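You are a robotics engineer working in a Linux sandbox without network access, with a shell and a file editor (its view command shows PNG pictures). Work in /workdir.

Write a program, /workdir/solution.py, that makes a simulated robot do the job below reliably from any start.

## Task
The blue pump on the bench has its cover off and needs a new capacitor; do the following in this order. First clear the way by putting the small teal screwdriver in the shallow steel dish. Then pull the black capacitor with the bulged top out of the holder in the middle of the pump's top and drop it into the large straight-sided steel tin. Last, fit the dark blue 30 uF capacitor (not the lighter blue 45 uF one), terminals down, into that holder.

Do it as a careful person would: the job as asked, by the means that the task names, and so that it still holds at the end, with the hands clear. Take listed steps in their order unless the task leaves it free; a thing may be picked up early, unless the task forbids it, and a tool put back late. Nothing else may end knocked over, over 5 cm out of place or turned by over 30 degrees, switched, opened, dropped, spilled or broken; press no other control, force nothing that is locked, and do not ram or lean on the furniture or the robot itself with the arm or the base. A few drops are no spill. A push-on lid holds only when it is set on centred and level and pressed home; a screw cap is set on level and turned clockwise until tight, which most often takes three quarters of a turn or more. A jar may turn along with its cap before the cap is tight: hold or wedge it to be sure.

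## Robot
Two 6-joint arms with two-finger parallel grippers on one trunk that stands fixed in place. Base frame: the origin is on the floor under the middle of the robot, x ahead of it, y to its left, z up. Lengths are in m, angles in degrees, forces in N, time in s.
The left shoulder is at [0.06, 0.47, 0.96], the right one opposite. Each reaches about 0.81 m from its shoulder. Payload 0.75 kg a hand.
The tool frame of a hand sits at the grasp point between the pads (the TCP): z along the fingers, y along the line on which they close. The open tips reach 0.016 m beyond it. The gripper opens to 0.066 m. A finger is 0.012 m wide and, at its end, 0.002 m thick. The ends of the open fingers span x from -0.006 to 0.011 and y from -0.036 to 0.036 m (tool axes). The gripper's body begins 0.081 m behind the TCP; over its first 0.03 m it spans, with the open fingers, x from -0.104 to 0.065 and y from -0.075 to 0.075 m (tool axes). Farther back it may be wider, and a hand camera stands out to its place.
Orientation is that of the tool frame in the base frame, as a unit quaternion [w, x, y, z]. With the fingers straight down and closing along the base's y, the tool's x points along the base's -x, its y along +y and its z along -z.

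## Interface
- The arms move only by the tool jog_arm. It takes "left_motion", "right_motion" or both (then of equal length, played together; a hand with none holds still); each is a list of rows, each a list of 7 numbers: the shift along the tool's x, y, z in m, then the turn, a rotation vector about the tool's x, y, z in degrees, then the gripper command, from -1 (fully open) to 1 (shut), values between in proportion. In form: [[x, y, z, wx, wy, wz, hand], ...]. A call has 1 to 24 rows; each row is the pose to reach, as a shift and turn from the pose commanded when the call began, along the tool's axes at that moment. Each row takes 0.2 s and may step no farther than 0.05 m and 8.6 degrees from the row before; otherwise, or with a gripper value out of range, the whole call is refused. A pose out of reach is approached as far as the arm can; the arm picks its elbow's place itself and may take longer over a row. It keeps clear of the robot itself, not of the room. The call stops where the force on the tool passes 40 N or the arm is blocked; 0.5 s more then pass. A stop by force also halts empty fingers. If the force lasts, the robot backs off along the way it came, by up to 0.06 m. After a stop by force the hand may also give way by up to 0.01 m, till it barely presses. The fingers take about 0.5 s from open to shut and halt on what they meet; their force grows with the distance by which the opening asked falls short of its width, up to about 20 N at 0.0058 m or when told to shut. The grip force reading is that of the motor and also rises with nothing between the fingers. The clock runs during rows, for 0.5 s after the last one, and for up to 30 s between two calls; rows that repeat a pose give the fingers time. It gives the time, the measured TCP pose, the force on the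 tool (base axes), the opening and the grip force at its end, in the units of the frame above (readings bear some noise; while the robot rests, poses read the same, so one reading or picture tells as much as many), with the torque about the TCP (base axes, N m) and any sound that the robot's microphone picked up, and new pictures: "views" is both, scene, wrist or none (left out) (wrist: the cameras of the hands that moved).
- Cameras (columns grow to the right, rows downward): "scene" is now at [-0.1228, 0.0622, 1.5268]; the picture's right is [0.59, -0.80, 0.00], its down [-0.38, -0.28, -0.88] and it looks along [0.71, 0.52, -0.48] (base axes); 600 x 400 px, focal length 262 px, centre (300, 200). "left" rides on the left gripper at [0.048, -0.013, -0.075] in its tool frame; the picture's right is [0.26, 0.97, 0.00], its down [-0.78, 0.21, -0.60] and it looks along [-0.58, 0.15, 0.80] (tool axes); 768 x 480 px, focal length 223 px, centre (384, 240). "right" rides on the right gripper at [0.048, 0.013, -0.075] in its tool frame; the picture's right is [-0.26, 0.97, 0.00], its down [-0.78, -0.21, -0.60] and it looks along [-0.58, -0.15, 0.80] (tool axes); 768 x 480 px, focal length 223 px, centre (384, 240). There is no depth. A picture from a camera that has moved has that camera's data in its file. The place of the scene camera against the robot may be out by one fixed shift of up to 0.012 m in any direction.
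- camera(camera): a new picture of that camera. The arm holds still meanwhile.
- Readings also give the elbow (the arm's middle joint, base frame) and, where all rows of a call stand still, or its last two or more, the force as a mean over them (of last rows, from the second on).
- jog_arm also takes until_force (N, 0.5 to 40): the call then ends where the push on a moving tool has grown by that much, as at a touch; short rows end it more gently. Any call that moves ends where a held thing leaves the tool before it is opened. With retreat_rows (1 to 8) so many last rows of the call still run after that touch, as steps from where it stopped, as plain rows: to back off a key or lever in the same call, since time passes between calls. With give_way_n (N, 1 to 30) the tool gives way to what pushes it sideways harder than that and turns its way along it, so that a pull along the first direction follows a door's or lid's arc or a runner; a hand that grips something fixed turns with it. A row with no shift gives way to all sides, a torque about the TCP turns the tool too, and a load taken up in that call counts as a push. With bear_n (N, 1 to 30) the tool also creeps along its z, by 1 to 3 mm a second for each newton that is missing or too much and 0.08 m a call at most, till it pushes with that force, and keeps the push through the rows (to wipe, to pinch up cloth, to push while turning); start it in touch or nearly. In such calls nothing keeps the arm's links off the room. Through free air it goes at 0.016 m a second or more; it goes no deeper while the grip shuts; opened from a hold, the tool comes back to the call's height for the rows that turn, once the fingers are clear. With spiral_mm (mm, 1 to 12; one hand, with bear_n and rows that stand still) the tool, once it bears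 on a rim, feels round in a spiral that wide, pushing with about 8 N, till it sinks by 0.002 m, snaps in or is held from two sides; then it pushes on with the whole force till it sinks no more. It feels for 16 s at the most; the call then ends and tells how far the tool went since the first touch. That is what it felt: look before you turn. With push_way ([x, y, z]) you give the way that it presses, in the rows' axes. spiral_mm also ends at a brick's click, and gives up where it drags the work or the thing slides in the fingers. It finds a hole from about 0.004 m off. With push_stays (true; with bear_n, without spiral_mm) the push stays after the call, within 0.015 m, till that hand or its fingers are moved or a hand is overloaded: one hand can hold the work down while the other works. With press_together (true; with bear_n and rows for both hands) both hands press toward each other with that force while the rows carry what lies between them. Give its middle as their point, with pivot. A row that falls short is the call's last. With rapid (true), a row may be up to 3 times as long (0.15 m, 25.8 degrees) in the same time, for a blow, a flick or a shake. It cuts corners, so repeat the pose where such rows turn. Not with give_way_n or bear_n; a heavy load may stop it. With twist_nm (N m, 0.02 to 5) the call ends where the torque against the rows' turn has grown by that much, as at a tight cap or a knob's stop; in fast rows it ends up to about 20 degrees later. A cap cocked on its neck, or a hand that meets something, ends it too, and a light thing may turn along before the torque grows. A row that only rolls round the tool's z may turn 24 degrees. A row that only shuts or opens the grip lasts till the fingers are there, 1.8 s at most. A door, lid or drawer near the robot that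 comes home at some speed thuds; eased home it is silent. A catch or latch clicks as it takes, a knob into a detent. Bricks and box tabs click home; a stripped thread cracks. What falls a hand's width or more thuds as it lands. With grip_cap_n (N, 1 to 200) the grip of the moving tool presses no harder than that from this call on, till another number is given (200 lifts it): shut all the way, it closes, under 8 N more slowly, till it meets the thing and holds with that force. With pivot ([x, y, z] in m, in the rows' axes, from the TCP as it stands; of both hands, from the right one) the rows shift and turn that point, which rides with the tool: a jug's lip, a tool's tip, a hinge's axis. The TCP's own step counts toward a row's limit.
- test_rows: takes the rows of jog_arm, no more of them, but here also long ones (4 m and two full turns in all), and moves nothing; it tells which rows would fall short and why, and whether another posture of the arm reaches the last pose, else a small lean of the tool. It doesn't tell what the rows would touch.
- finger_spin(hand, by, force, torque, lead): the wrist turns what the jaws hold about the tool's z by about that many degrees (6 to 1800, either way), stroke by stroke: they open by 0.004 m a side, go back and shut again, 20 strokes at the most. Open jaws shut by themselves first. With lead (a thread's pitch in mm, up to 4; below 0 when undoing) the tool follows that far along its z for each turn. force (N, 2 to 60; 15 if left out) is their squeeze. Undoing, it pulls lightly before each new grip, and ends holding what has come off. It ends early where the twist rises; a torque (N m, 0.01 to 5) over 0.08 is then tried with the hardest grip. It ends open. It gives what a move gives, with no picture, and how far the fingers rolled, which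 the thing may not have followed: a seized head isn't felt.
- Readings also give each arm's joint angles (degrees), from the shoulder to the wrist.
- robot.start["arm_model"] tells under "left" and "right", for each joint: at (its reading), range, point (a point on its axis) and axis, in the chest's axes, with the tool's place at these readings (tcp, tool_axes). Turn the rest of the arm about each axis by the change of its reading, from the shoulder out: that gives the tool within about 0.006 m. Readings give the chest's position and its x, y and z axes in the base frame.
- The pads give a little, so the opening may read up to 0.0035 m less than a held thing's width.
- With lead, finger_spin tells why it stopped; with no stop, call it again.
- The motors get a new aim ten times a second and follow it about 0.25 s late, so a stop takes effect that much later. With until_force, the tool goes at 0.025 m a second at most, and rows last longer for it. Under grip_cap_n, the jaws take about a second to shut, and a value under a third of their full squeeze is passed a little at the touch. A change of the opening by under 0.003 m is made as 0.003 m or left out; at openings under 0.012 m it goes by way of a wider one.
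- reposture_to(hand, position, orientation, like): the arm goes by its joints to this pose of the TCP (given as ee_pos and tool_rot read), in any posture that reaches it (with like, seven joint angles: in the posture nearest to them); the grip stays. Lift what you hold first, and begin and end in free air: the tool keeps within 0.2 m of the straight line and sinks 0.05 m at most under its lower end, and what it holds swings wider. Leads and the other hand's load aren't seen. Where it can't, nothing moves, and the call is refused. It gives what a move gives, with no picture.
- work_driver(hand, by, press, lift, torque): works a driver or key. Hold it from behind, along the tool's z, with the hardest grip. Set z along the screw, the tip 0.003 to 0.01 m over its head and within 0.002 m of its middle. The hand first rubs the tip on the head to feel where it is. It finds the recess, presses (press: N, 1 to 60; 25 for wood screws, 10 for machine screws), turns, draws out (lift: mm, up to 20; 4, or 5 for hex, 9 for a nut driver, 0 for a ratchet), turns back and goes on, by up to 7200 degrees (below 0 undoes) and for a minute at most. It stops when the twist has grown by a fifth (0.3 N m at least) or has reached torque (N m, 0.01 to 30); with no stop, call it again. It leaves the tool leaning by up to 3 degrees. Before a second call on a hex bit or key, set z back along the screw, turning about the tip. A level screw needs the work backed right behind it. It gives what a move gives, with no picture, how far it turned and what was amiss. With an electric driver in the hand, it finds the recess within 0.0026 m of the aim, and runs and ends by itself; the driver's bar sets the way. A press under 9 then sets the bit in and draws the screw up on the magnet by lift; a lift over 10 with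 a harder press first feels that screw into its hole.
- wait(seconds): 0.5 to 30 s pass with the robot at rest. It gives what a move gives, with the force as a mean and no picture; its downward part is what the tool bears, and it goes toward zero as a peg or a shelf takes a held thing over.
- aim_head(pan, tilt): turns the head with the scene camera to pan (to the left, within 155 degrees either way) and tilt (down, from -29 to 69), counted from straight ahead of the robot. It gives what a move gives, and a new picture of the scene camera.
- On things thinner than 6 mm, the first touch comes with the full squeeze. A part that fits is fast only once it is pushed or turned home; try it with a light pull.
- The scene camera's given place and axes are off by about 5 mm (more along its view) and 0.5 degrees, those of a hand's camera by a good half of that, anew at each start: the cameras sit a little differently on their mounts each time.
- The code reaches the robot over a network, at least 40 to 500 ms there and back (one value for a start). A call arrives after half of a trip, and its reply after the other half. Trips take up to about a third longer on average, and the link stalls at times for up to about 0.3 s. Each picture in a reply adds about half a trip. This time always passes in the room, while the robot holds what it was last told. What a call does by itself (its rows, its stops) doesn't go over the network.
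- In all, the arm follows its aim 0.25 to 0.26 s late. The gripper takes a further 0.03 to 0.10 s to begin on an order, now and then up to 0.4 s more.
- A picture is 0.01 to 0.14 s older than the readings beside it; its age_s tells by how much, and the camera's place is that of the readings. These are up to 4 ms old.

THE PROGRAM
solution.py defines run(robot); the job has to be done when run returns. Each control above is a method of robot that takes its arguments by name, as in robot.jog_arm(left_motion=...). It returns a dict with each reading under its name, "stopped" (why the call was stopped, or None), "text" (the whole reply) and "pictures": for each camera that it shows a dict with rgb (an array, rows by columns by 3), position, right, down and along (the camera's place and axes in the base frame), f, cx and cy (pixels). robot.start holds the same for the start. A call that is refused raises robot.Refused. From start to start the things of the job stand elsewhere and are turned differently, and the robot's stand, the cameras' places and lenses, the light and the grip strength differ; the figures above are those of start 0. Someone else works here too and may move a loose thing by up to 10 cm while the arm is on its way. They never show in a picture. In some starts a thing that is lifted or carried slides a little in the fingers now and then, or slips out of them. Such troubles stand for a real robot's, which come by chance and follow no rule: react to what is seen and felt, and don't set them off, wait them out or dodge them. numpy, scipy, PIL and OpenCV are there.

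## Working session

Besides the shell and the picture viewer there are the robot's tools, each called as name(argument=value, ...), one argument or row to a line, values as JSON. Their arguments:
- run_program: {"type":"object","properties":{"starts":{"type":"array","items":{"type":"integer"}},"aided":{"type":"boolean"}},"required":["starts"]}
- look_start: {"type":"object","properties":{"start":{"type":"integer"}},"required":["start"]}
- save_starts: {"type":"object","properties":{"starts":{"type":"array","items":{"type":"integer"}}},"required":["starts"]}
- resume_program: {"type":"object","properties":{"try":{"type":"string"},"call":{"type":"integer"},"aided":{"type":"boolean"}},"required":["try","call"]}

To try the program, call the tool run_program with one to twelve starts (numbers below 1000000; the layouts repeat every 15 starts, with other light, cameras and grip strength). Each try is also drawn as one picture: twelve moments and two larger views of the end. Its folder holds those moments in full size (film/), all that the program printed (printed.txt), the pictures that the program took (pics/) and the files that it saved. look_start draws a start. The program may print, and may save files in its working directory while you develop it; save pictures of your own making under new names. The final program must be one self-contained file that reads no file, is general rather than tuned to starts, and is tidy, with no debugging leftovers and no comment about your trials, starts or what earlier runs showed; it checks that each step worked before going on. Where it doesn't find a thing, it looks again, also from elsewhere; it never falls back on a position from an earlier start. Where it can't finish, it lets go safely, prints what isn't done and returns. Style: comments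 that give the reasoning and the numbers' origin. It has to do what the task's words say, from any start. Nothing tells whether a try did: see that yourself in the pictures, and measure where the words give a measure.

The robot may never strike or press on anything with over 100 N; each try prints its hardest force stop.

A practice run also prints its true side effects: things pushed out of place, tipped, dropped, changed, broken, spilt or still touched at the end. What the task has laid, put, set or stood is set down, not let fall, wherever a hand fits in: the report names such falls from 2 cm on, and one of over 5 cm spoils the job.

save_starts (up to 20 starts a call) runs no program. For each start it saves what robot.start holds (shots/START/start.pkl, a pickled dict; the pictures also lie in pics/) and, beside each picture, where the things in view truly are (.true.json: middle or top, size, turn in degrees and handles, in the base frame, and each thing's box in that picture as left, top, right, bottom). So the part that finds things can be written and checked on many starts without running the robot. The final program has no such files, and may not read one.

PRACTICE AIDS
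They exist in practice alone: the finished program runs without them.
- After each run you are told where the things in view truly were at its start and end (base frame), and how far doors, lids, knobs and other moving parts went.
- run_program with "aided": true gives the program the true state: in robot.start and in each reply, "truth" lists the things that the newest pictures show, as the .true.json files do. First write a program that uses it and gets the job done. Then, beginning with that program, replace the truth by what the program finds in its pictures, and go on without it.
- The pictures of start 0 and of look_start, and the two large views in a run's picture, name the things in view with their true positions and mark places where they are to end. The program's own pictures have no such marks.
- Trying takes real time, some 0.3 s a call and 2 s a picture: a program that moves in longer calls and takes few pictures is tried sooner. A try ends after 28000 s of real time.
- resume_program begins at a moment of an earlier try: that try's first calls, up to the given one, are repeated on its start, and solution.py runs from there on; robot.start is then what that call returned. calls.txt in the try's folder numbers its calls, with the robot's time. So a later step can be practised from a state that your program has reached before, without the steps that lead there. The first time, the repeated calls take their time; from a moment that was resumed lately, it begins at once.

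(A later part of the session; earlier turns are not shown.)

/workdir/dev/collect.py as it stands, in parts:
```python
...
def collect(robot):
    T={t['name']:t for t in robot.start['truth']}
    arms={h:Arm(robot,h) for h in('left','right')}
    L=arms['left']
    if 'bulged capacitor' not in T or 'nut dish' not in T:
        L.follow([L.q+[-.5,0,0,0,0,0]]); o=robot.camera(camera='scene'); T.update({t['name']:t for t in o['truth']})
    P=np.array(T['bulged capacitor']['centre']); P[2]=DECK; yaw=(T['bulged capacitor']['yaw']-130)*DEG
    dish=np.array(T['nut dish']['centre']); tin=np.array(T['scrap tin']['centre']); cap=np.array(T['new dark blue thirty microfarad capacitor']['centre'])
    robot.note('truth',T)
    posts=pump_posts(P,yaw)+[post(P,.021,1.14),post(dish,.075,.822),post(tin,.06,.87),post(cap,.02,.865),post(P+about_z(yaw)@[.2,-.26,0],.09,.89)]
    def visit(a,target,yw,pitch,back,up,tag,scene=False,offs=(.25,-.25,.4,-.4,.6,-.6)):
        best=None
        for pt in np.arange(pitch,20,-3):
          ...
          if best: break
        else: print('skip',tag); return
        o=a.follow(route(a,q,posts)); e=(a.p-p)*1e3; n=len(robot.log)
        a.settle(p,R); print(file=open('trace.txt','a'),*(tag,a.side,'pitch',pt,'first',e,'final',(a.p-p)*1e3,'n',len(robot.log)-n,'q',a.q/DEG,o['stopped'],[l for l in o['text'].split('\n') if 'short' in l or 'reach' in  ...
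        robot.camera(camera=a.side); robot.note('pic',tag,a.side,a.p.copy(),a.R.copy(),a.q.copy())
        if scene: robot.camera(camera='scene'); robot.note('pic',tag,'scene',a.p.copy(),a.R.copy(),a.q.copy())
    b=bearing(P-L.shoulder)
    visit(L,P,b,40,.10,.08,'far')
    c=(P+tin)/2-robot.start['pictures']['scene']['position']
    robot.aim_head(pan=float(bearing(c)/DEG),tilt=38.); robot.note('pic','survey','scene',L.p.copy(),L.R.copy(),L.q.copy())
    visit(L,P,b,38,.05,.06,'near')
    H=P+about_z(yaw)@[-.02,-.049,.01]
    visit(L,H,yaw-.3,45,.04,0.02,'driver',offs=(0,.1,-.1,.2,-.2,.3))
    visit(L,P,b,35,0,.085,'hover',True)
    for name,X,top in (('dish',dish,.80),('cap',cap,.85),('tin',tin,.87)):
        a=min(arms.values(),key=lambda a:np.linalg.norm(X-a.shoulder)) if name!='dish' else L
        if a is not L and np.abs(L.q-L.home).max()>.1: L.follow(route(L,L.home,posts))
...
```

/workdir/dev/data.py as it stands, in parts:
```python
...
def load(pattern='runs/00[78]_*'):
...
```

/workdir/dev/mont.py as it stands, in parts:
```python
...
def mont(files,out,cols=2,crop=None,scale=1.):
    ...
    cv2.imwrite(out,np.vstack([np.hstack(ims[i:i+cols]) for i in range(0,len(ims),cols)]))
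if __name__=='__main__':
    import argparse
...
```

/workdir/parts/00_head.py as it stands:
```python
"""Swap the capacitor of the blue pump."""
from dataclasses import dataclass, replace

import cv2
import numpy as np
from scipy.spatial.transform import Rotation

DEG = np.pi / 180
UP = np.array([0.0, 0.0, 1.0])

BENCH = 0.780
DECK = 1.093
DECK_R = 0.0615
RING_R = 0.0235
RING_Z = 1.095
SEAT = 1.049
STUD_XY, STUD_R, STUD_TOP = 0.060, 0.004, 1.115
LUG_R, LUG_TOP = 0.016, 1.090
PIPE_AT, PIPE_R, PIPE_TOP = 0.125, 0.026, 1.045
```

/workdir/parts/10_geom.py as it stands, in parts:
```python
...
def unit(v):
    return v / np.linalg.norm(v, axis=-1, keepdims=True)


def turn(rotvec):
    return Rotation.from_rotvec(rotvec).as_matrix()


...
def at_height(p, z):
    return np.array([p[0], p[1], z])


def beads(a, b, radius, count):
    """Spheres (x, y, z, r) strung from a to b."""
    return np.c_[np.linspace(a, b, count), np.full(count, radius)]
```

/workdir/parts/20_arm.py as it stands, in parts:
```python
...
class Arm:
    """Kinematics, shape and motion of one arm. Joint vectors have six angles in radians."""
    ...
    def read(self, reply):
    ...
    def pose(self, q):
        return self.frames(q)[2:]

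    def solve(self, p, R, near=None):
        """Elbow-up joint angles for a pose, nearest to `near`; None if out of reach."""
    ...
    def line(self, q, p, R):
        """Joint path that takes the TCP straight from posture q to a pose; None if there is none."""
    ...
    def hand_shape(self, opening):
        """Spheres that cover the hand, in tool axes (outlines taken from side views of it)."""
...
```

View /workdir/pics/m.png

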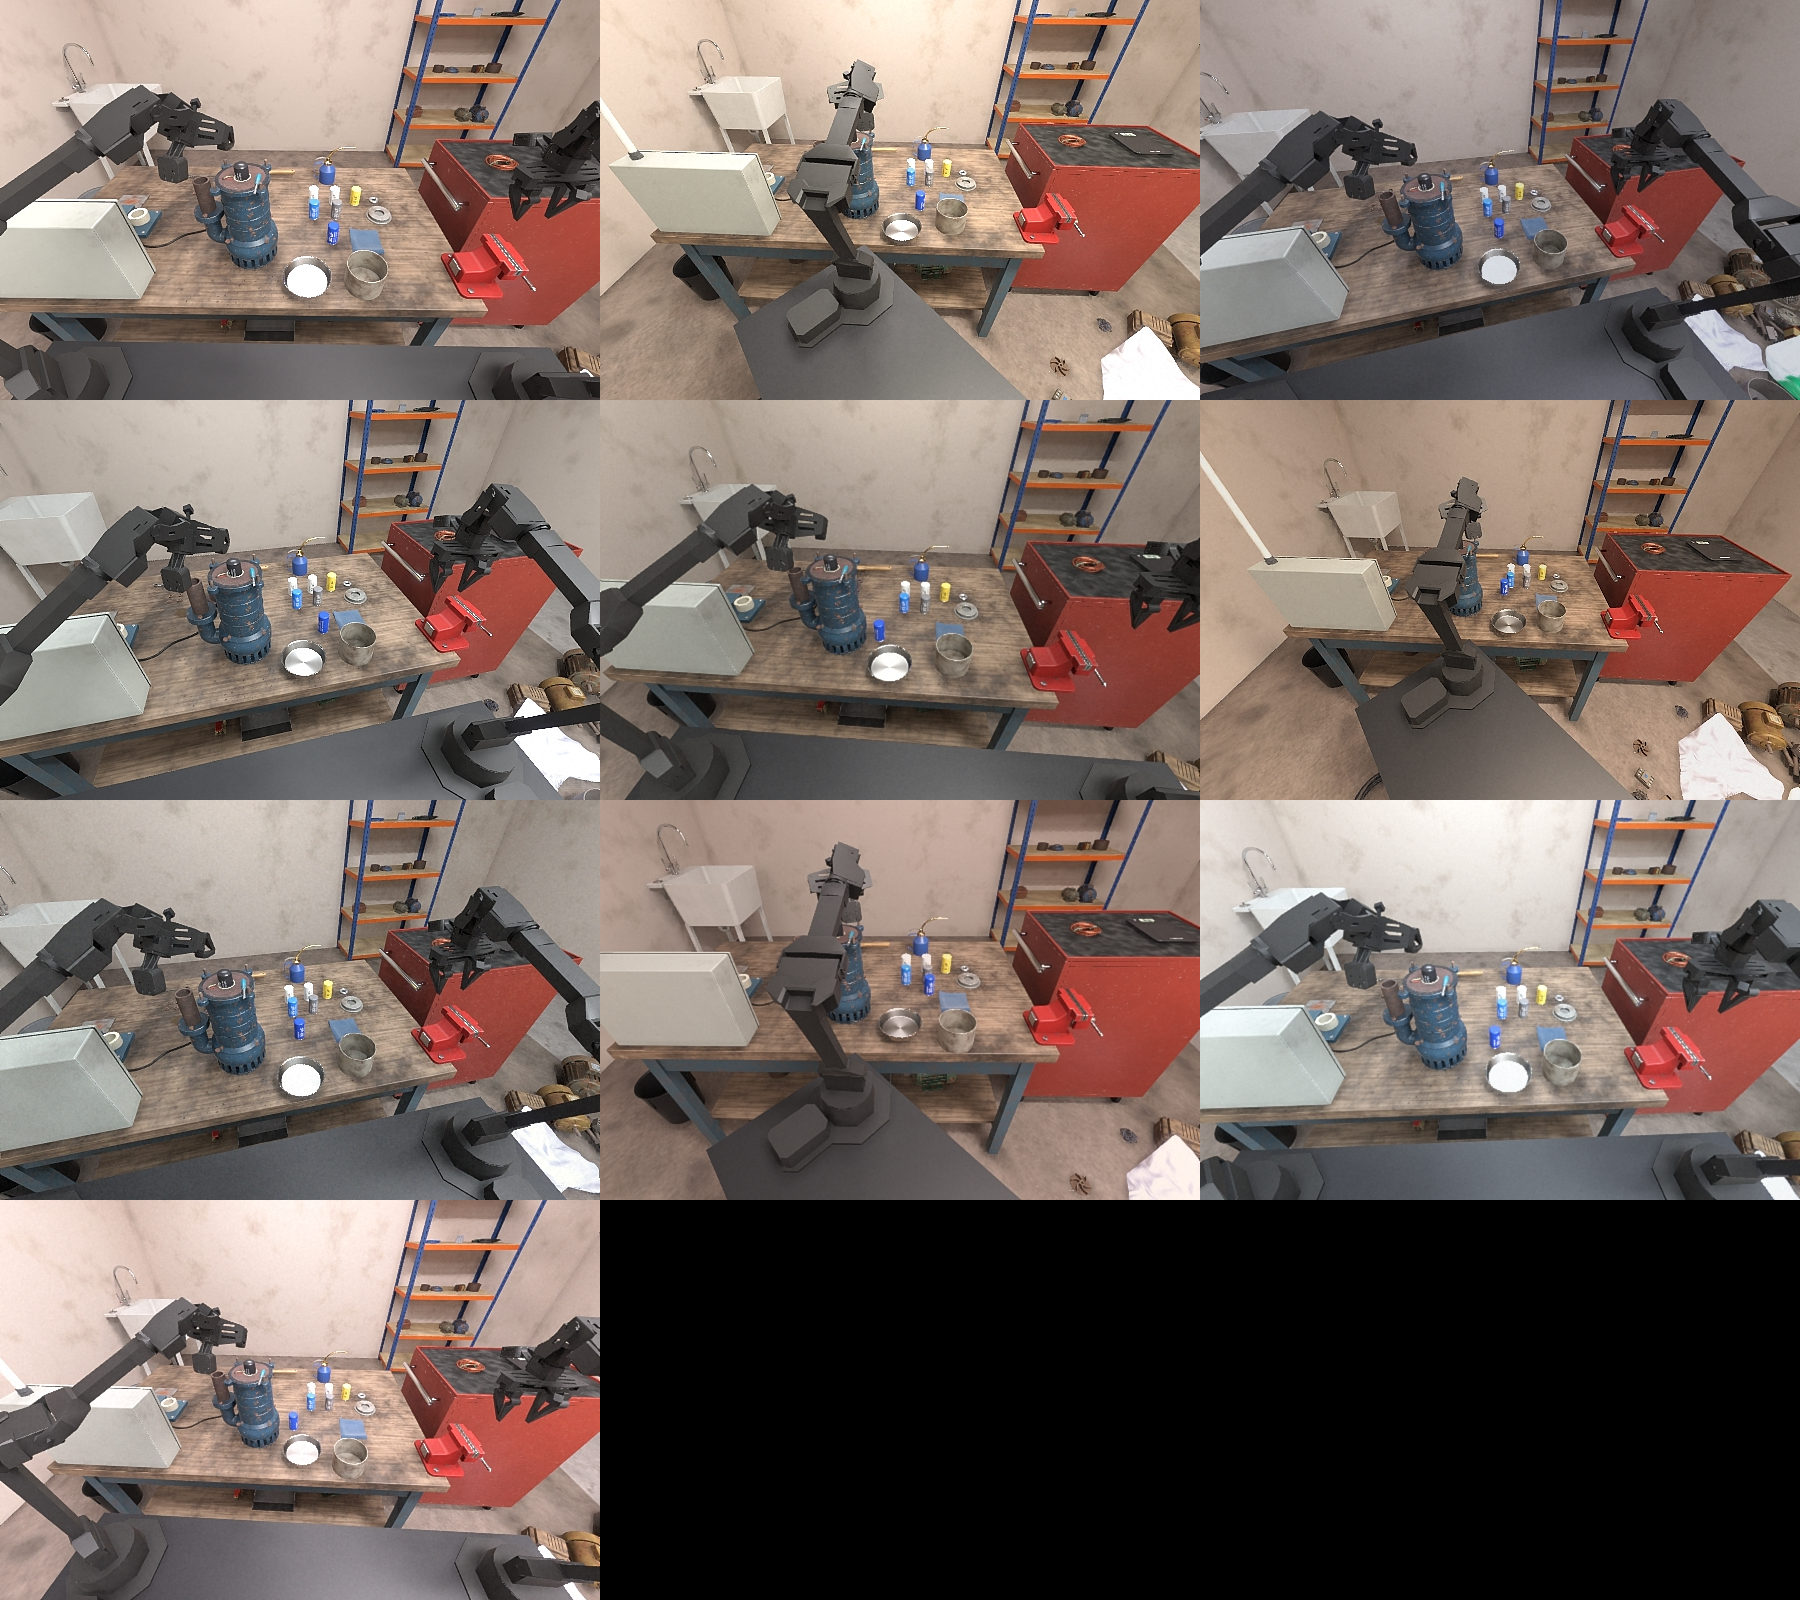

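View /workdir/pics/m2.png

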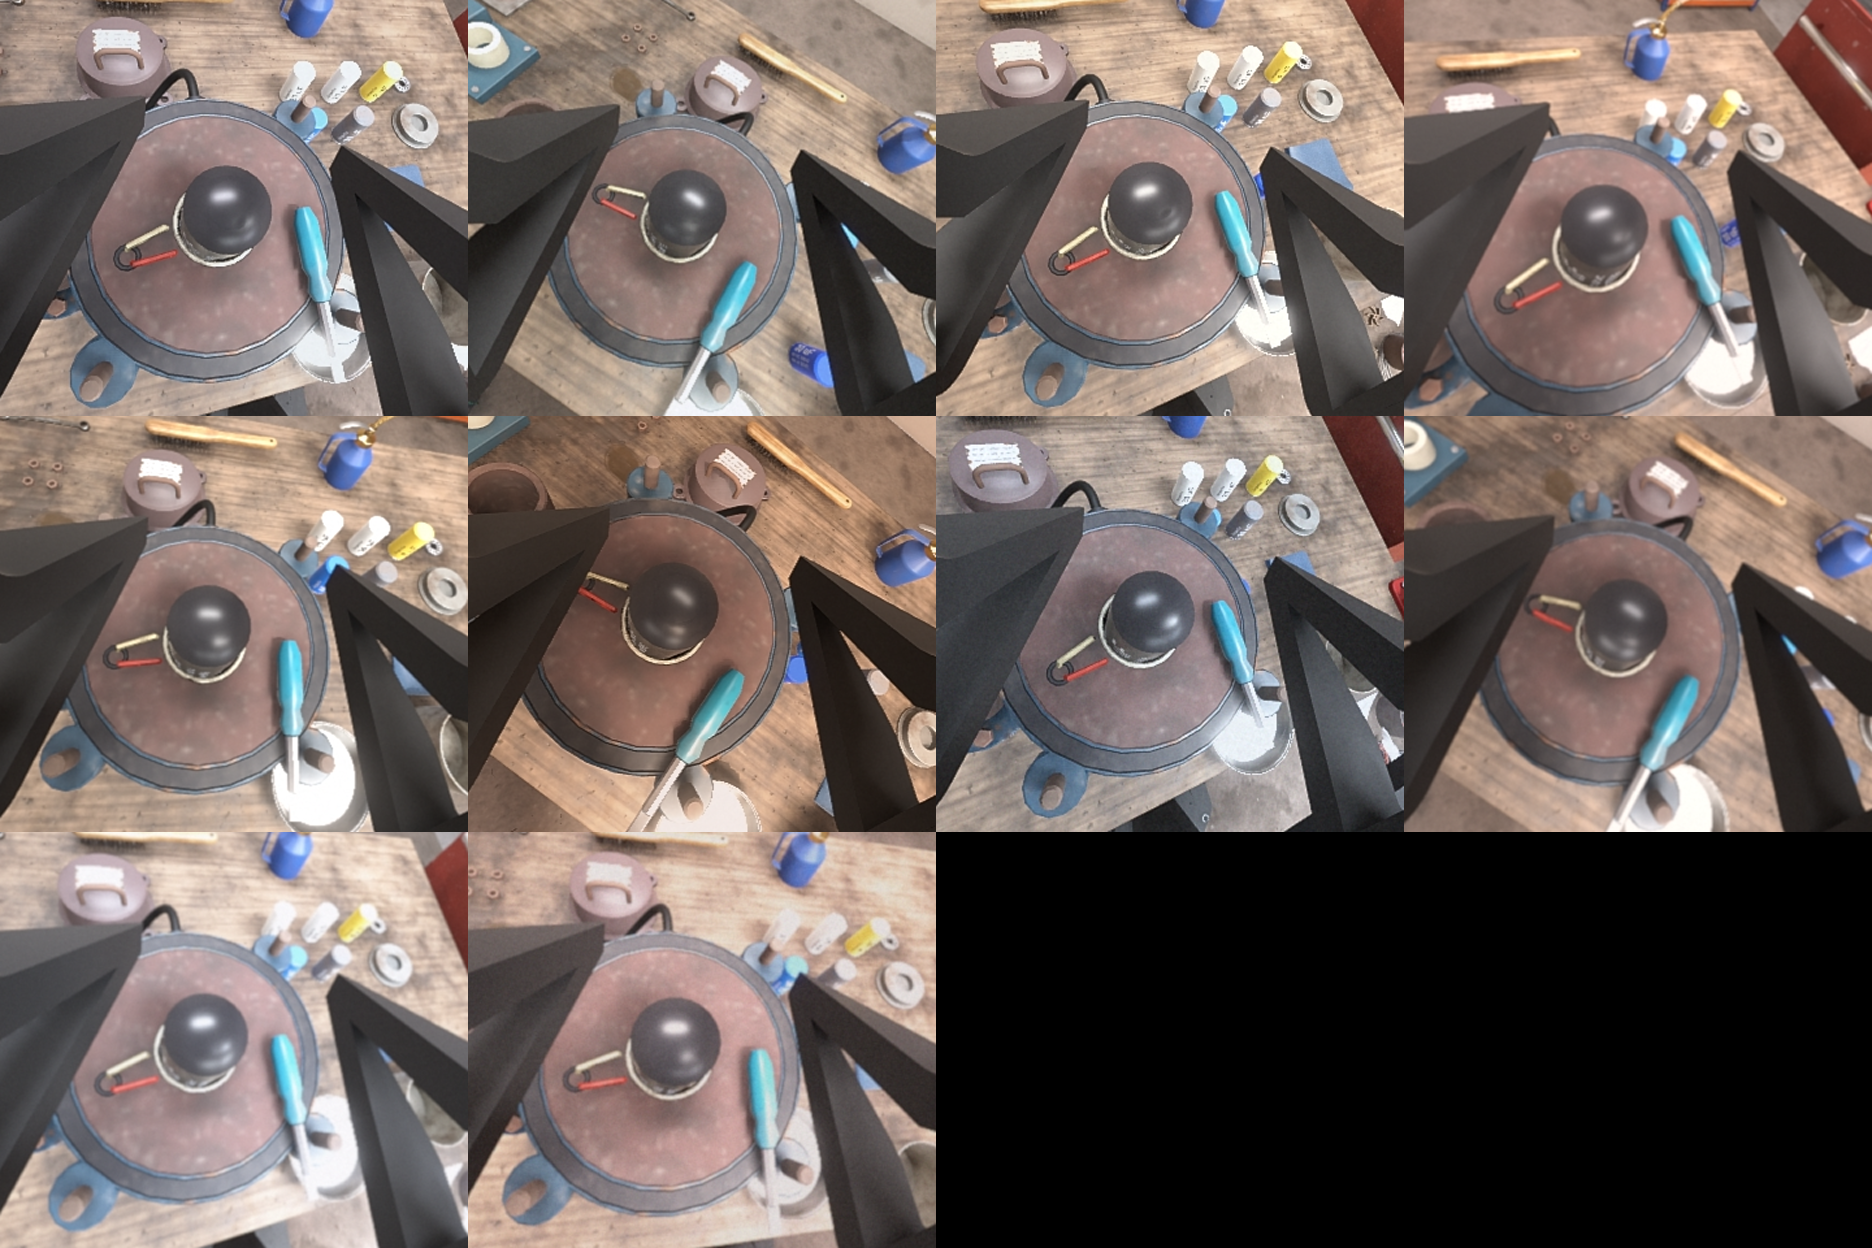

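```bash
cd /workdir; cat > parts/40_view.py <<'E'


# ---------------------------------------------------------------- pictures

class View:
    """One picture with its camera, and the spheres that are known to block its sight."""

    def __init__(self, picture, blockers=()):
        self.eye = np.array(picture["position"], float)
        self.axes = np.array([picture["right"], picture["down"], picture["along"]], float)
        self.f, self.middle = picture["f"], np.array([picture["cx"], picture["cy"]])
        self.blockers = np.reshape(blockers, (-1, 4))
        self.rgb = cv2.GaussianBlur(np.asarray(picture["rgb"], np.float32), (0, 0), 0.7)
        r, g, b = self.rgb.transpose(2, 0, 1)
        # Ratios to the brightness take out shading; the 30 keeps noise in dark parts small.
        total = r + g + b + 30
        self.light = np.log(total)
        self.red = (r - b) / total
        self.size = np.array(r.shape[::-1])

    def project(self, points):
        seen = (points - self.eye) @ self.axes.T
        return seen[..., :2] / np.maximum(seen[..., 2:], 1e-4) * self.f + self.middle

    def rays(self, pixels):
        flat = (pixels - self.middle) / self.f
        return unit(np.concatenate([flat, np.ones_like(flat[..., :1])], -1) @ self.axes)

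    def on_level(self, pixels, z):
        rays = self.rays(pixels)
        return self.eye + rays * (z - self.eye[2]) / np.minimum(rays[..., 2:], -0.05)

    def sample(self, image, points):
        """The image's values where points of the room appear."""
        at = self.project(points) - 0.5
        return map_coordinates(image, [at[..., 1], at[..., 0]], order=1, mode="nearest")

    def shows(self, points):
        """Whether points lie inside the picture and in front of every blocker."""
        at = self.project(points)
        free = ((at > 3) & (at < self.size - 3)).all(-1)
        far = np.linalg.norm(points - self.eye, axis=-1)
        rays = (points - self.eye) / far[..., None]
        for *centre, radius in self.blockers:
            offset = centre - self.eye
            along = rays @ offset
            free &= (along < 0) | (along > far) | (offset @ offset - along ** 2 > radius ** 2)
        return free


@dataclass
class Pose:
    """Place of a round thing: a point on its axis, and the axis."""
    at: np.ndarray
    axis: np.ndarray
    fit: float = 0.0


@dataclass
class Edge:
    """Points on an outline, the outline's direction there, and what marks it in a picture:
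    a step down by `contrast` on the way out, or a bright line."""
    points: np.ndarray
    tangents: np.ndarray
    inside: np.ndarray
    image: np.ndarray
    contrast: float
    line: bool = False


def across(axis, hint=(0.3, 0.5, 0.8)):
    a = unit(hint - axis * (axis @ hint))
    return a, np.cross(axis, a)


def circle(at, axis, radius, count=72):
    """Points and tangents."""
    a, b = across(axis)
    angle = np.arange(count)[:, None] * 2 * np.pi / count
    out = np.cos(angle) * a + np.sin(angle) * b
    return at + radius * out, np.cross(axis, out)


def snap(view, pose, edges_of, reaches, sway):
    """Move a pose until its edges lie on the picture's. Each round looks `reach` pixels to both
    sides of every edge point and solves for a shift and a tilt by robust least squares; `sway`
    is the tilt (radians) that counts like one pixel of misfit. fit is the share of points met."""
    at, axis, fit = pose.at, pose.axis, 0.0
    for reach in reaches:
        rows, gaps, weights, count = [], [], [], 0
        for edge in edges_of(at, axis):
            seen = view.shows(edge.points)
            points, sight = edge.points[seen], edge.points[seen] - view.eye
            out = unit(np.cross(edge.tangents[seen], sight))
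            out *= np.sign(((points - edge.inside) * out).sum(1, keepdims=True))
            pixel = np.linalg.norm(sight, axis=1, keepdims=True) / view.f
            steps = np.arange(-reach - 3, reach + 3.01, 0.5)
            profile = view.sample(edge.image, points[:, None] + (out * pixel)[:, None] * steps[:, None])
            if edge.line:
                signal = profile[:, 5:-5] - (profile[:, :-10] + profile[:, 10:]) / 2
            else:
                signal = profile[:, 3:-7] - profile[:, 7:-3]
            best = signal[:, 1:-1].argmax(1) + 1
            low, top, high = (signal[np.arange(len(best)), best + k] for k in (-1, 0, 1))
            gaps.append(steps[best + 5] + np.clip((high - low) / (4 * (2 * top - low - high) + 1e-9), -0.25, 0.25))
            weights.append(np.clip(top / edge.contrast, 0, 1) ** 2 * (top >= np.maximum(low, high)))
            rows.append(np.c_[out, np.cross(points - at, out)] / pixel)
            count += len(points)
        if count < 12:
            return Pose(pose.at, pose.axis, 0.0)
        rows, gaps, weights = np.vstack(rows), np.concatenate(gaps), np.concatenate(weights)
        stiff = np.diag([1 / 0.02 ** 2] * 3 + [1 / sway ** 2] * 3)
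        back = np.r_[pose.at - at, np.cross(axis, pose.axis)]
        step = np.zeros(6)
        for spread in np.geomspace(reach, max(reach / 6, 0.6), 6):
            w = weights / (1 + ((gaps - rows @ step) / spread) ** 2) ** 2
            step = np.linalg.solve(rows.T @ (rows * w[:, None]) + stiff, rows.T @ (w * gaps) + stiff @ back)
        fit = (weights * (np.abs(gaps - rows @ step) < 1.5)).sum() / count
        at, axis = at + step[:3], turn(step[3:]) @ axis
    return Pose(at, axis, fit)
E
sed -i 's/^from scipy.spatial.transform import Rotation/from scipy.ndimage import map_coordinates\nfrom scipy.spatial.transform import Rotation/' parts/00_head.py
cat > dev/lib.py <<'E'
import glob,sys,types
sys.path.insert(0,'/workdir')
src=''.join(open(f).read() for f in sorted(glob.glob('/workdir/parts/*.py')))
open('/tmp/sol_lib.py','w').write(src)
sys.path.insert(0,'/tmp')
from sol_lib import *
from dev.data import *
from dev.mont import mont
np.set_printoptions(precision=2,suppress=True,linewidth=200)
class Fake:
    def __init__(s,start): s.start=start
def hand_view(d,opening=.066,grow=.002):
    a=Arm(Fake(d['start']),d['side']); sh=a.hand_shape(opening)[14:]
    sh=a.hand_shape(opening); sh=sh[sh[:,2]>-.07]
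    return View(d['pic'],np.c_[d['p']+sh[:,:3]@d['R'].T,sh[:,3]+grow])
def draw(v,pts,col=(0,255,0),img=None,s=1):
    img=cv2.resize(np.clip(v.rgb,0,255).astype(np.uint8),None,fx=s,fy=s,interpolation=cv2.INTER_CUBIC) if img is None else img
    for x,y in v.project(np.reshape(pts,(-1,3)))*s:
        if abs(x)<1e4 and abs(y)<1e4: cv2.circle(img,(int(x),int(y)),1,col,-1)
    return img
E
cat > dev/t1.py <<'E'
from lib import *
D=load()
ims=[]
for d in [d for d in D if d['tag']=='hover' and d['side']!='scene'][:4]:
    v=hand_view(d)
    uv=np.stack(np.meshgrid(np.arange(768),np.arange(480)),-1)+.5
    m=v.shows(v.eye+v.rays(uv)*.3)
    im=d['pic']['rgb'].copy(); im[~m]=im[~m]*.6+[100,0,0]; ims.append(im)
mont(ims,'/workdir/pics/m.png',2)
E
cd dev; python3 t1.py
```

```text
(no output)
```

View /workdir/pics/m.png

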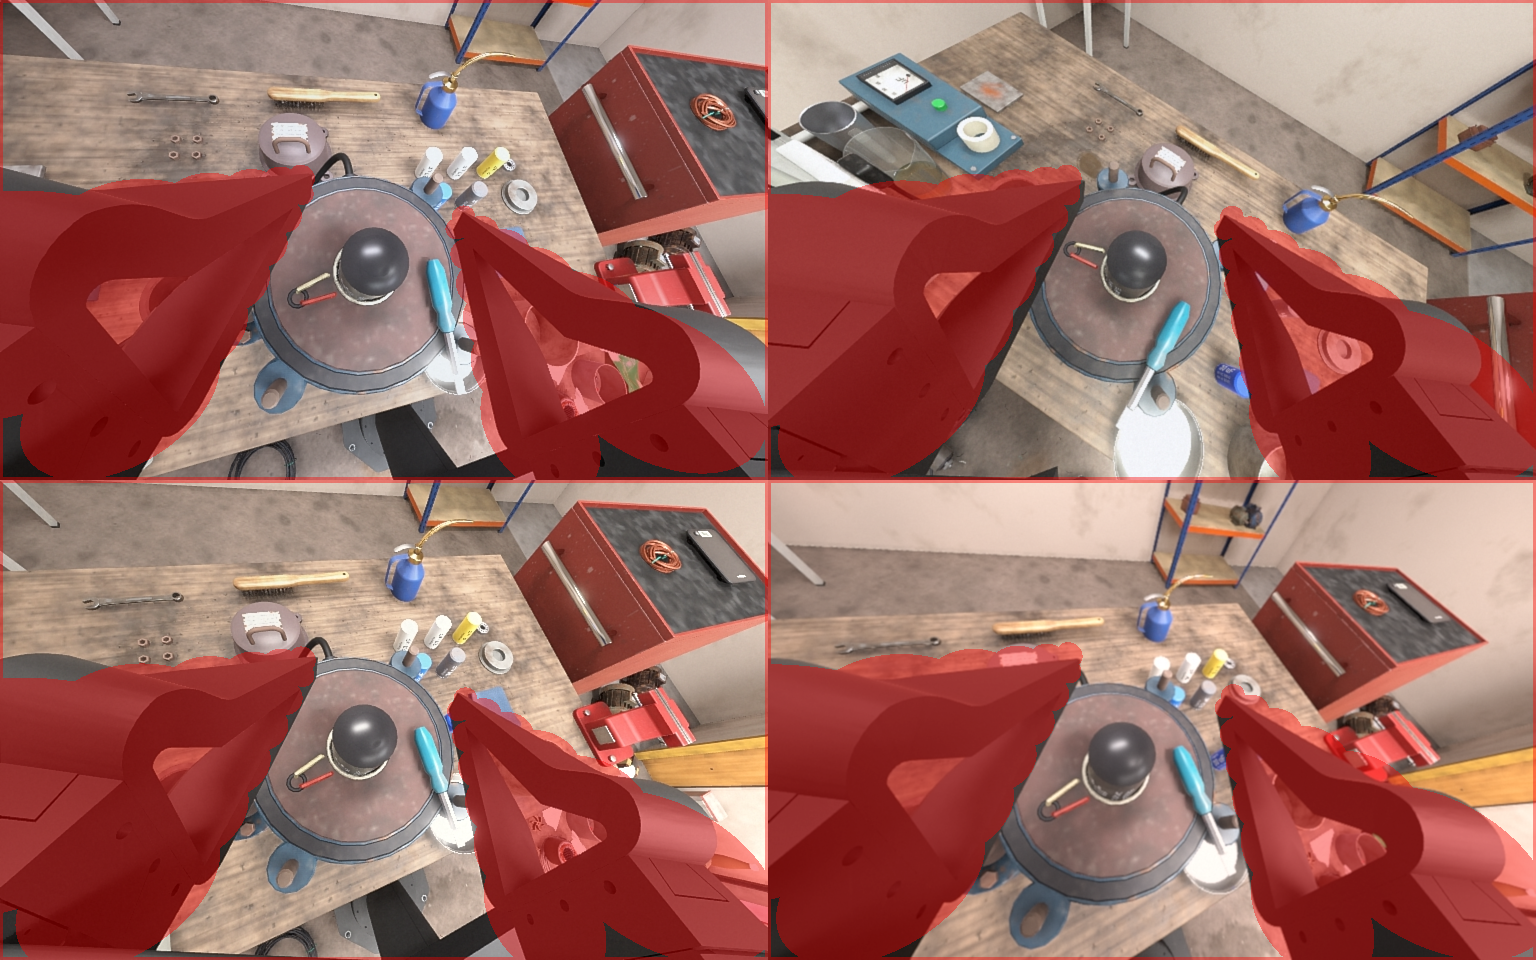

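```bash
cd /workdir; cat > dev/t2.py <<'E'
from lib import *
D=load()
def plan_view(view,image,around,z,half,cell):
    t=np.arange(-half,half+cell/2,cell)
    grid=np.stack([*np.meshgrid(around[0]+t,around[1]+t,indexing='ij'),np.full((len(t),len(t)),z)],-1)
    return grid,view.sample(image,grid),view.shows(grid)
def ring_search(view,image,around,z,half,radii,contrast,cell=.002):
    grid,flat,seen=plan_view(view,image,around,z,half,cell)
    gx,gy=np.gradient(cv2.GaussianBlur(flat,(0,0),1.0))
    size=np.hypot(gx,gy)+1e-9; w=np.minimum(size/contrast,1)*seen/size
    best=(-1,)
    for r in radii:
        n=int(r/cell)+2; x,y=np.mgrid[-n:n+1,-n:n+1]; d=np.hypot(x,y)+1e-9
        k=np.maximum(1-abs(d-r/cell),0); k/=k.sum()
        s=-cv2.filter2D(gx*w,-1,k*x/d,borderType=0)-cv2.filter2D(gy*w,-1,k*y/d,borderType=0)
        i=np.unravel_index(s.argmax(),s.shape)
        if s[i]>best[0]: best=(s[i],grid[i],r)
    return best
def deck_edges(view,dz=.002,rr=.0235):
    def edges(at,axis):
        return [Edge(*circle(at,axis,DECK_R,120),at,view.red,.04),Edge(*circle(at+axis*dz,axis,rr,60),at,view.light,.25,True)]
    return edges
if __name__=='__main__':
  ims=[];prof=[]
  for d in [d for d in D if d['tag'] in('far','near','driver','hover') and d['side']!='scene']:
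    v=hand_view(d,grow=.004); P=at_height(d['T']['bulged capacitor']['centre'],DECK)
    s,c,r=ring_search(v,v.red,P,DECK,.15,DECK_R*np.arange(.85,1.16,.03),.012)
    c=v.eye+(c-v.eye)*DECK_R/r
    v.blockers=np.vstack([v.blockers,beads(c+UP*.01,c+UP*.027,.0215,3)])
    po=snap(v,Pose(c,UP),deck_edges(v),(6,3,2),3*DEG)
    print(d['run'],d['tag'],'%.2f'%s,(c-P)*1e3,(po.at-P)*1e3,'tilt',po.axis[:2]/DEG,'fit %.2f'%po.fit)
    if d['tag']=='hover':
        rs=np.arange(.015,.085,.00025); pts=np.array([circle(po.at,po.axis,r,240)[0] for r in rs]); m=v.shows(pts)
        pr=np.stack([v.sample(d['pic']['rgb'][...,k].astype(float),pts) for k in range(3)],-1); pr[~m]=0
        ims.append(pr.astype(np.uint8))
  mont(ims,'/workdir/pics/m.png',5,None,1.6)
E
cd dev; python3 t2.py
```

```text
007_start2 far 0.70 [-9.56 -5.58 18.94] [-9.51 -3.25 21.13] tilt [0.25 0.21] fit 0.84
007_start2 near 0.70 [-6.84 -2.66 14.42] [-7.9  -1.68 18.43] tilt [1.57 0.58] fit 0.82
007_start2 driver 0.66 [-7.47 -8.6  11.94] [-7.89 -6.9  13.83] tilt [0.51 2.06] fit 0.89
007_start2 hover 0.63 [-5.99 -3.58 13.83] [-4.99 -1.73 17.62] tilt [ 2.52 -0.21] fit 0.81
007_start5 far 0.84 [  5.58 -11.59  -7.05] [  4.38 -11.27  -1.65] tilt [-0.15  2.97] fit 0.88
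007_start5 near 0.68 [ 5.23 -6.4  -5.37] [ 2.5  -5.92 -1.47] tilt [-0.11  3.97] fit 0.81
007_start5 driver 0.65 [ 5.03 -5.74 -4.31] [ 2.06 -5.84 -0.13] tilt [-1.47  3.12] fit 0.90
007_start5 hover 0.74 [ 4.85 -5.35 -5.18] [ 3.43 -2.99 -0.01] tilt [1.49 3.91] fit 0.83
008_start1 far 0.68 [-4.41 -0.27  6.58] [-5.1   1.78 10.31] tilt [ 1.14 -0.01] fit 0.84
008_start1 near 0.61 [-1.6  -0.72  5.09] [-2.34  1.84  8.9 ] tilt [ 2.07 -0.44] fit 0.79
008_start1 driver 0.63 [-2.39 -2.8   3.98] [-3.76 -1.21  5.41] tilt [1.17 1.37] fit 0.87
008_start1 hover 0.60 [-0.68 -1.19  4.83] [0.59 0.75 8.64] tilt [ 2.9  -1.35] fit 0.80
008_start14 far 0.59 [-4.82  9.66  6.31] [-6.78 10.8   9.92] tilt [ 1.65 -0.55] fit 0.77
008_start14 near 0.55 [-3.81  7.19  5.15] [-4.59  8.76  9.25] tilt [ 2.66 -1.05] fit 0.75
008_start14 driver 0.40 [-6.06  6.48  6.51] [-6.82  6.58  7.33] tilt [0.47 0.71] fit 0.83
008_start14 hover 0.59 [-2.98  4.82  4.68] [-1.79  7.11  8.42] tilt [ 3.06 -1.11] fit 0.77
008_start19 far 0.75 [-14.57  -7.01   6.63] [-13.3   -4.99   6.67] tilt [2.61 1.51] fit 0.87
008_start19 near 0.63 [-8. -2.  0.] [-8.43  0.56  5.63] tilt [3.47 1.62] fit 0.80
008_start19 driver 0.63 [-8.25 -2.98 -4.46] [-8.84 -1.29 -0.42] tilt [3.09 3.07] fit 0.91
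008_start19 hover 0.65 [-6.76  0.48  4.86] [-4.74  1.53  6.64] tilt [ 4.2  -0.12] fit 0.85
008_start30 far 0.72 [-7.11  6.4  24.54] [-6.04  6.76 23.21] tilt [ 0.91 -2.33] fit 0.87
008_start30 near 0.66 [-5.7   4.43 18.57] [-5.56  4.74 18.84] tilt [ 0.9  -1.12] fit 0.83
008_start30 driver 0.61 [-5.64  7.05 18.08] [-6.34  4.89 17.9 ] tilt [ 0.29 -3.92] fit 0.78
008_start30 hover 0.55 [-5.6   7.02 13.67] [-6.39  7.92 16.18] tilt [1.68 0.24] fit 0.82
008_start33 far 0.62 [ 4.62  8.91 12.93] [ 3.64  9.43 14.72] tilt [-0.62 -2.9 ] fit 0.82
008_start33 near 0.59 [2.51 4.25 9.92] [ 2.44  3.37 11.92] tilt [-0.01 -2.98] fit 0.78
008_start33 driver 0.53 [ 3.18 -0.5  17.78] [-2.77 -2.17 20.1 ] tilt [-2.91 -1.1 ] fit 0.81
008_start33 hover 0.55 [2.38 1.47 9.48] [ 3.79  1.13 10.18] tilt [ 1.22 -2.63] fit 0.77
008_start38 far 0.73 [-0.86 -7.05 12.89] [-0.74 -5.48 11.05] tilt [-0.97  1.64] fit 0.84
008_start38 near 0.65 [ 0.87 -3.73  5.07] [ 0.03 -3.94  8.56] tilt [-0.88  2.1 ] fit 0.82
008_start38 driver 0.63 [-0.89 -8.19  4.03] [-2.86 -7.12  5.41] tilt [-1.68  2.42] fit 0.88
008_start38 hover 0.65 [ 3.16 -4.67  4.83] [ 2.48 -2.3   8.27] tilt [1.   2.35] fit 0.84
008_start42 far 0.62 [-3.46 11.9  12.98] [-4.   11.24 13.66] tilt [ 1.14 -2.24] fit 0.81
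008_start42 near 0.59 [-1.54  9.51  9.95] [-1.35  9.16 12.26] tilt [ 2.2  -2.28] fit 0.77
008_start42 driver 0.64 [-1.78  4.36 11.9 ] [-3.13  4.8  13.27] tilt [ 0.29 -1.37] fit 0.83
008_start42 hover 0.57 [0.31 8.89 9.57] [ 1.04  8.41 11.94] tilt [ 3.09 -2.56] fit 0.76
008_start51 far 0.70 [-9.38 -3.69 13.01] [-9.55 -0.99 16.83] tilt [0.97 0.75] fit 0.85
008_start51 near 0.60 [-5.5   1.51  9.8 ] [-6.22  3.08 15.06] tilt [2.45 1.03] fit 0.76
008_start51 driver 0.64 [-3.88 -3.01  4.23] [-6.77 -0.96  8.07] tilt [1.7  2.43] fit 0.90
008_start51 hover 0.60 [-4.21  3.47 13.67] [-2.87  3.65 14.73] tilt [ 2.5  -1.54] fit 0.82
```

View /workdir/pics/m.png

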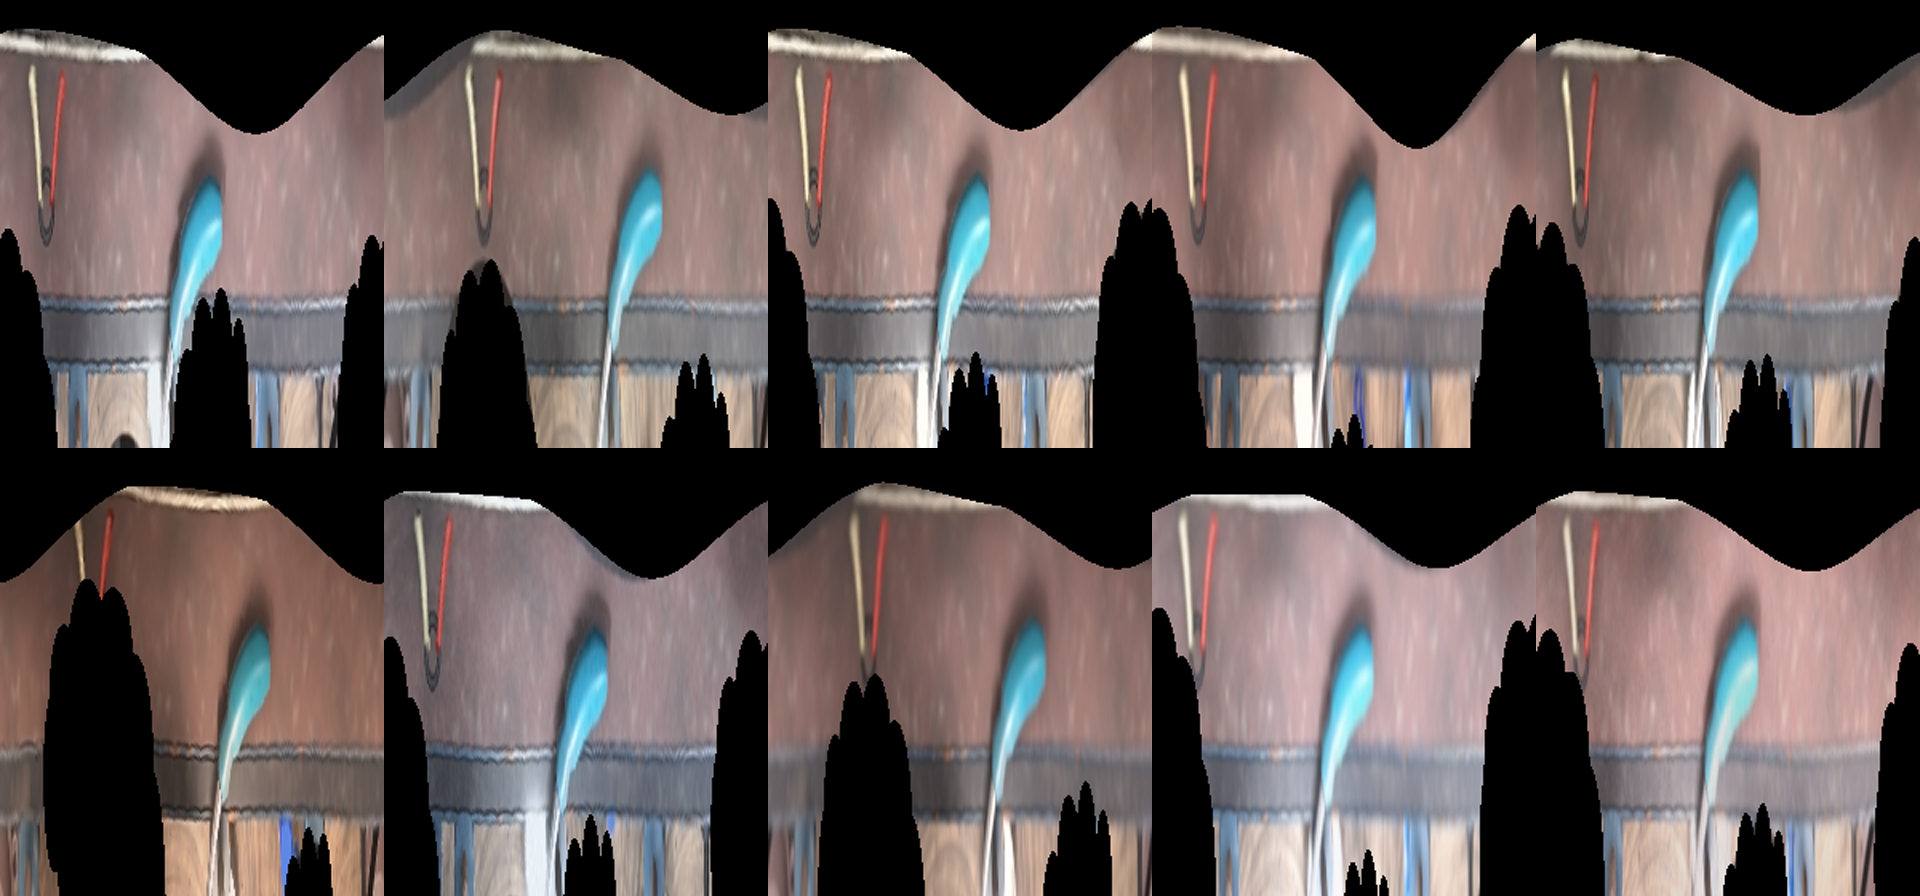

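```bash
cd /workdir; sed -i 's/^DECK_R = 0.0615/DECK_R = 0.0657/' parts/00_head.py; cat > dev/t3.py <<'E'
from t2 import *
V=[]
for d in [d for d in D if d['tag'] in('far','near','driver','hover') and d['side']!='scene']:
    v=hand_view(d,grow=.004); P=at_height(d['T']['bulged capacitor']['centre'],DECK)
    s,c,r=ring_search(v,v.red,P,DECK,.15,DECK_R*np.arange(.85,1.16,.03),.012)
    c=v.eye+(c-v.eye)*DECK_R/r
    v.blockers=np.vstack([v.blockers,beads(c+UP*.01,c+UP*.03,.021,3)])
    v.notred=-v.red
    V.append((d,v,c,P))
for dz in (0,.002,.004,.006,.008):
  for rr in (.023,.024):
    E=[];F=[]
    for d,v,c,P in V:
        def edges(at,axis): return deck_edges(v,dz,rr)(at,axis)+[Edge(*circle(at,axis,.078,120),at,v.notred,.04)]
        po=snap(v,Pose(c,UP),edges,(6,3,2),3*DEG); E.append(np.r_[(po.at-P)*1e3,po.axis[:2]/DEG]); F.append(po.fit)
    E=np.array(E).reshape(10,4,5); print(dz,rr,'fit %.3f'%np.mean(F),'mean',E.mean((0,1)),'far-hover',(E[:,0]-E[:,3]).mean(0),'sd',(E[:,0]-E[:,3]).std(0),'driver-hover',(E[:,2]-E[:,3]).mean(0))
E
cd dev; python3 t3.py
```

```text
0 0.023 fit 0.746 mean [-0.14  1.31 -1.43 -0.02 -0.1 ] far-hover [ 0.58 -0.88 -0.77  0.48 -0.25] sd [2.37 4.64 2.76 0.33 0.31] driver-hover [ 0.2  -0.38  1.08  0.44 -0.05]
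0 0.024 fit 0.737 mean [ 0.    1.48 -0.7   0.75 -0.02] far-hover [ 0.06 -0.72 -1.2  -0.57  0.35] sd [2.46 4.5  2.61 0.31 0.88] driver-hover [-1.13  0.4   0.75 -1.26  1.46]
0.002 0.023 fit 0.745 mean [-0.27  1.27 -1.59 -0.29 -0.12] far-hover [ 0.55 -1.   -0.85  0.35 -0.36] sd [2.37 4.56 2.91 0.29 0.31] driver-hover [ 0.06 -0.42  1.12  0.4  -0.15]
0.002 0.024 fit 0.736 mean [-0.    1.41 -1.18  0.38 -0.09] far-hover [ 0.14 -0.75 -1.74 -0.84  0.24] sd [2.47 4.46 2.59 0.38 1.04] driver-hover [-0.87  0.21  0.46 -1.24  0.98]
0.004 0.023 fit 0.727 mean [-0.42  1.33 -1.6  -0.48 -0.03] far-hover [ 0.19 -1.04 -0.5   0.15 -0.47] sd [2.02 4.77 2.92 0.45 0.47] driver-hover [ 0.1  -0.2   1.34  0.63  0.1 ]
0.004 0.024 fit 0.730 mean [-0.05  1.37 -1.49  0.1  -0.1 ] far-hover [ 0.23 -0.78 -2.09 -0.98  0.15] sd [2.44 4.42 2.61 0.42 1.18] driver-hover [-0.78  0.09  0.53 -1.05  0.75]
0.006 0.023 fit 0.713 mean [-0.61  1.4  -1.62 -0.74  0.07] far-hover [-0.21 -0.98 -0.3  -0.2  -0.46] sd [2.05 4.89 2.81 0.79 0.69] driver-hover [0.02 0.01 1.53 0.69 0.37]
0.006 0.024 fit 0.714 mean [-0.08  1.37 -1.57 -0.01 -0.07] far-hover [ 0.29 -0.82 -1.97 -0.82 -0.04] sd [2.43 4.42 2.66 0.47 1.12] driver-hover [-0.63  0.15  0.8  -0.67  0.84]
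0.008 0.023 fit 0.703 mean [-0.73  1.43 -1.72 -0.95  0.14] far-hover [-0.42 -0.95 -0.23 -0.41 -0.47] sd [2.09 4.9  2.83 1.13 0.96] driver-hover [0.03 0.08 1.61 0.77 0.43]
0.008 0.024 fit 0.701 mean [-0.17  1.32 -1.54 -0.11 -0.09] far-hover [ 0.18 -1.09 -1.42 -0.56 -0.37] sd [2.33 4.37 2.8  0.3  1.07] driver-hover [-0.55  0.16  0.94 -0.46  0.82]
```

```bash
cd /workdir; cat > dev/t4.py <<'E'
from lib import *
D=load()
mont([d['pic']['rgb'] for d in D if d['tag']=='capfar' and d['side']!='scene'],'/workdir/pics/m.png',5,(250,20,610,330),1.05)
H=np.zeros((10,100,120))
runs=sorted({d['run'] for d in D})
for d in D:
    if d['side']=='scene' : continue
    v=View(d['pic']); r,g,b=v.rgb.reshape(-1,3).T
    m=(np.maximum(g,b)-r>20)
    sat=((np.maximum(g,b)-r)/(np.maximum(g,b)+10))[m]; hue=((b-g)/(np.maximum(g,b)-r+1e-6))[m]
    H[runs.index(d['run'])]+=np.histogram2d(sat,hue,[100,120],[[0,1],[-.2,1.2]])[0]
ims=[]
for h in H:
    im=cv2.resize((np.log1p(h)*45).clip(0,255).astype(np.uint8),None,fx=3,fy=3,interpolation=0); im=cv2.cvtColor(im,cv2.COLOR_GRAY2RGB)
    for k in (0,.2,.4,.6,.8,1): im[:,int((k+.2)/1.4*360)]=(255,0,0); im[min(int(k*300),299)]=(255,0,0)
    ims.append(im)
mont(ims,'/workdir/pics/m2.png',5)
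E
cd dev; python3 t4.py
```

```text
(no output)
```

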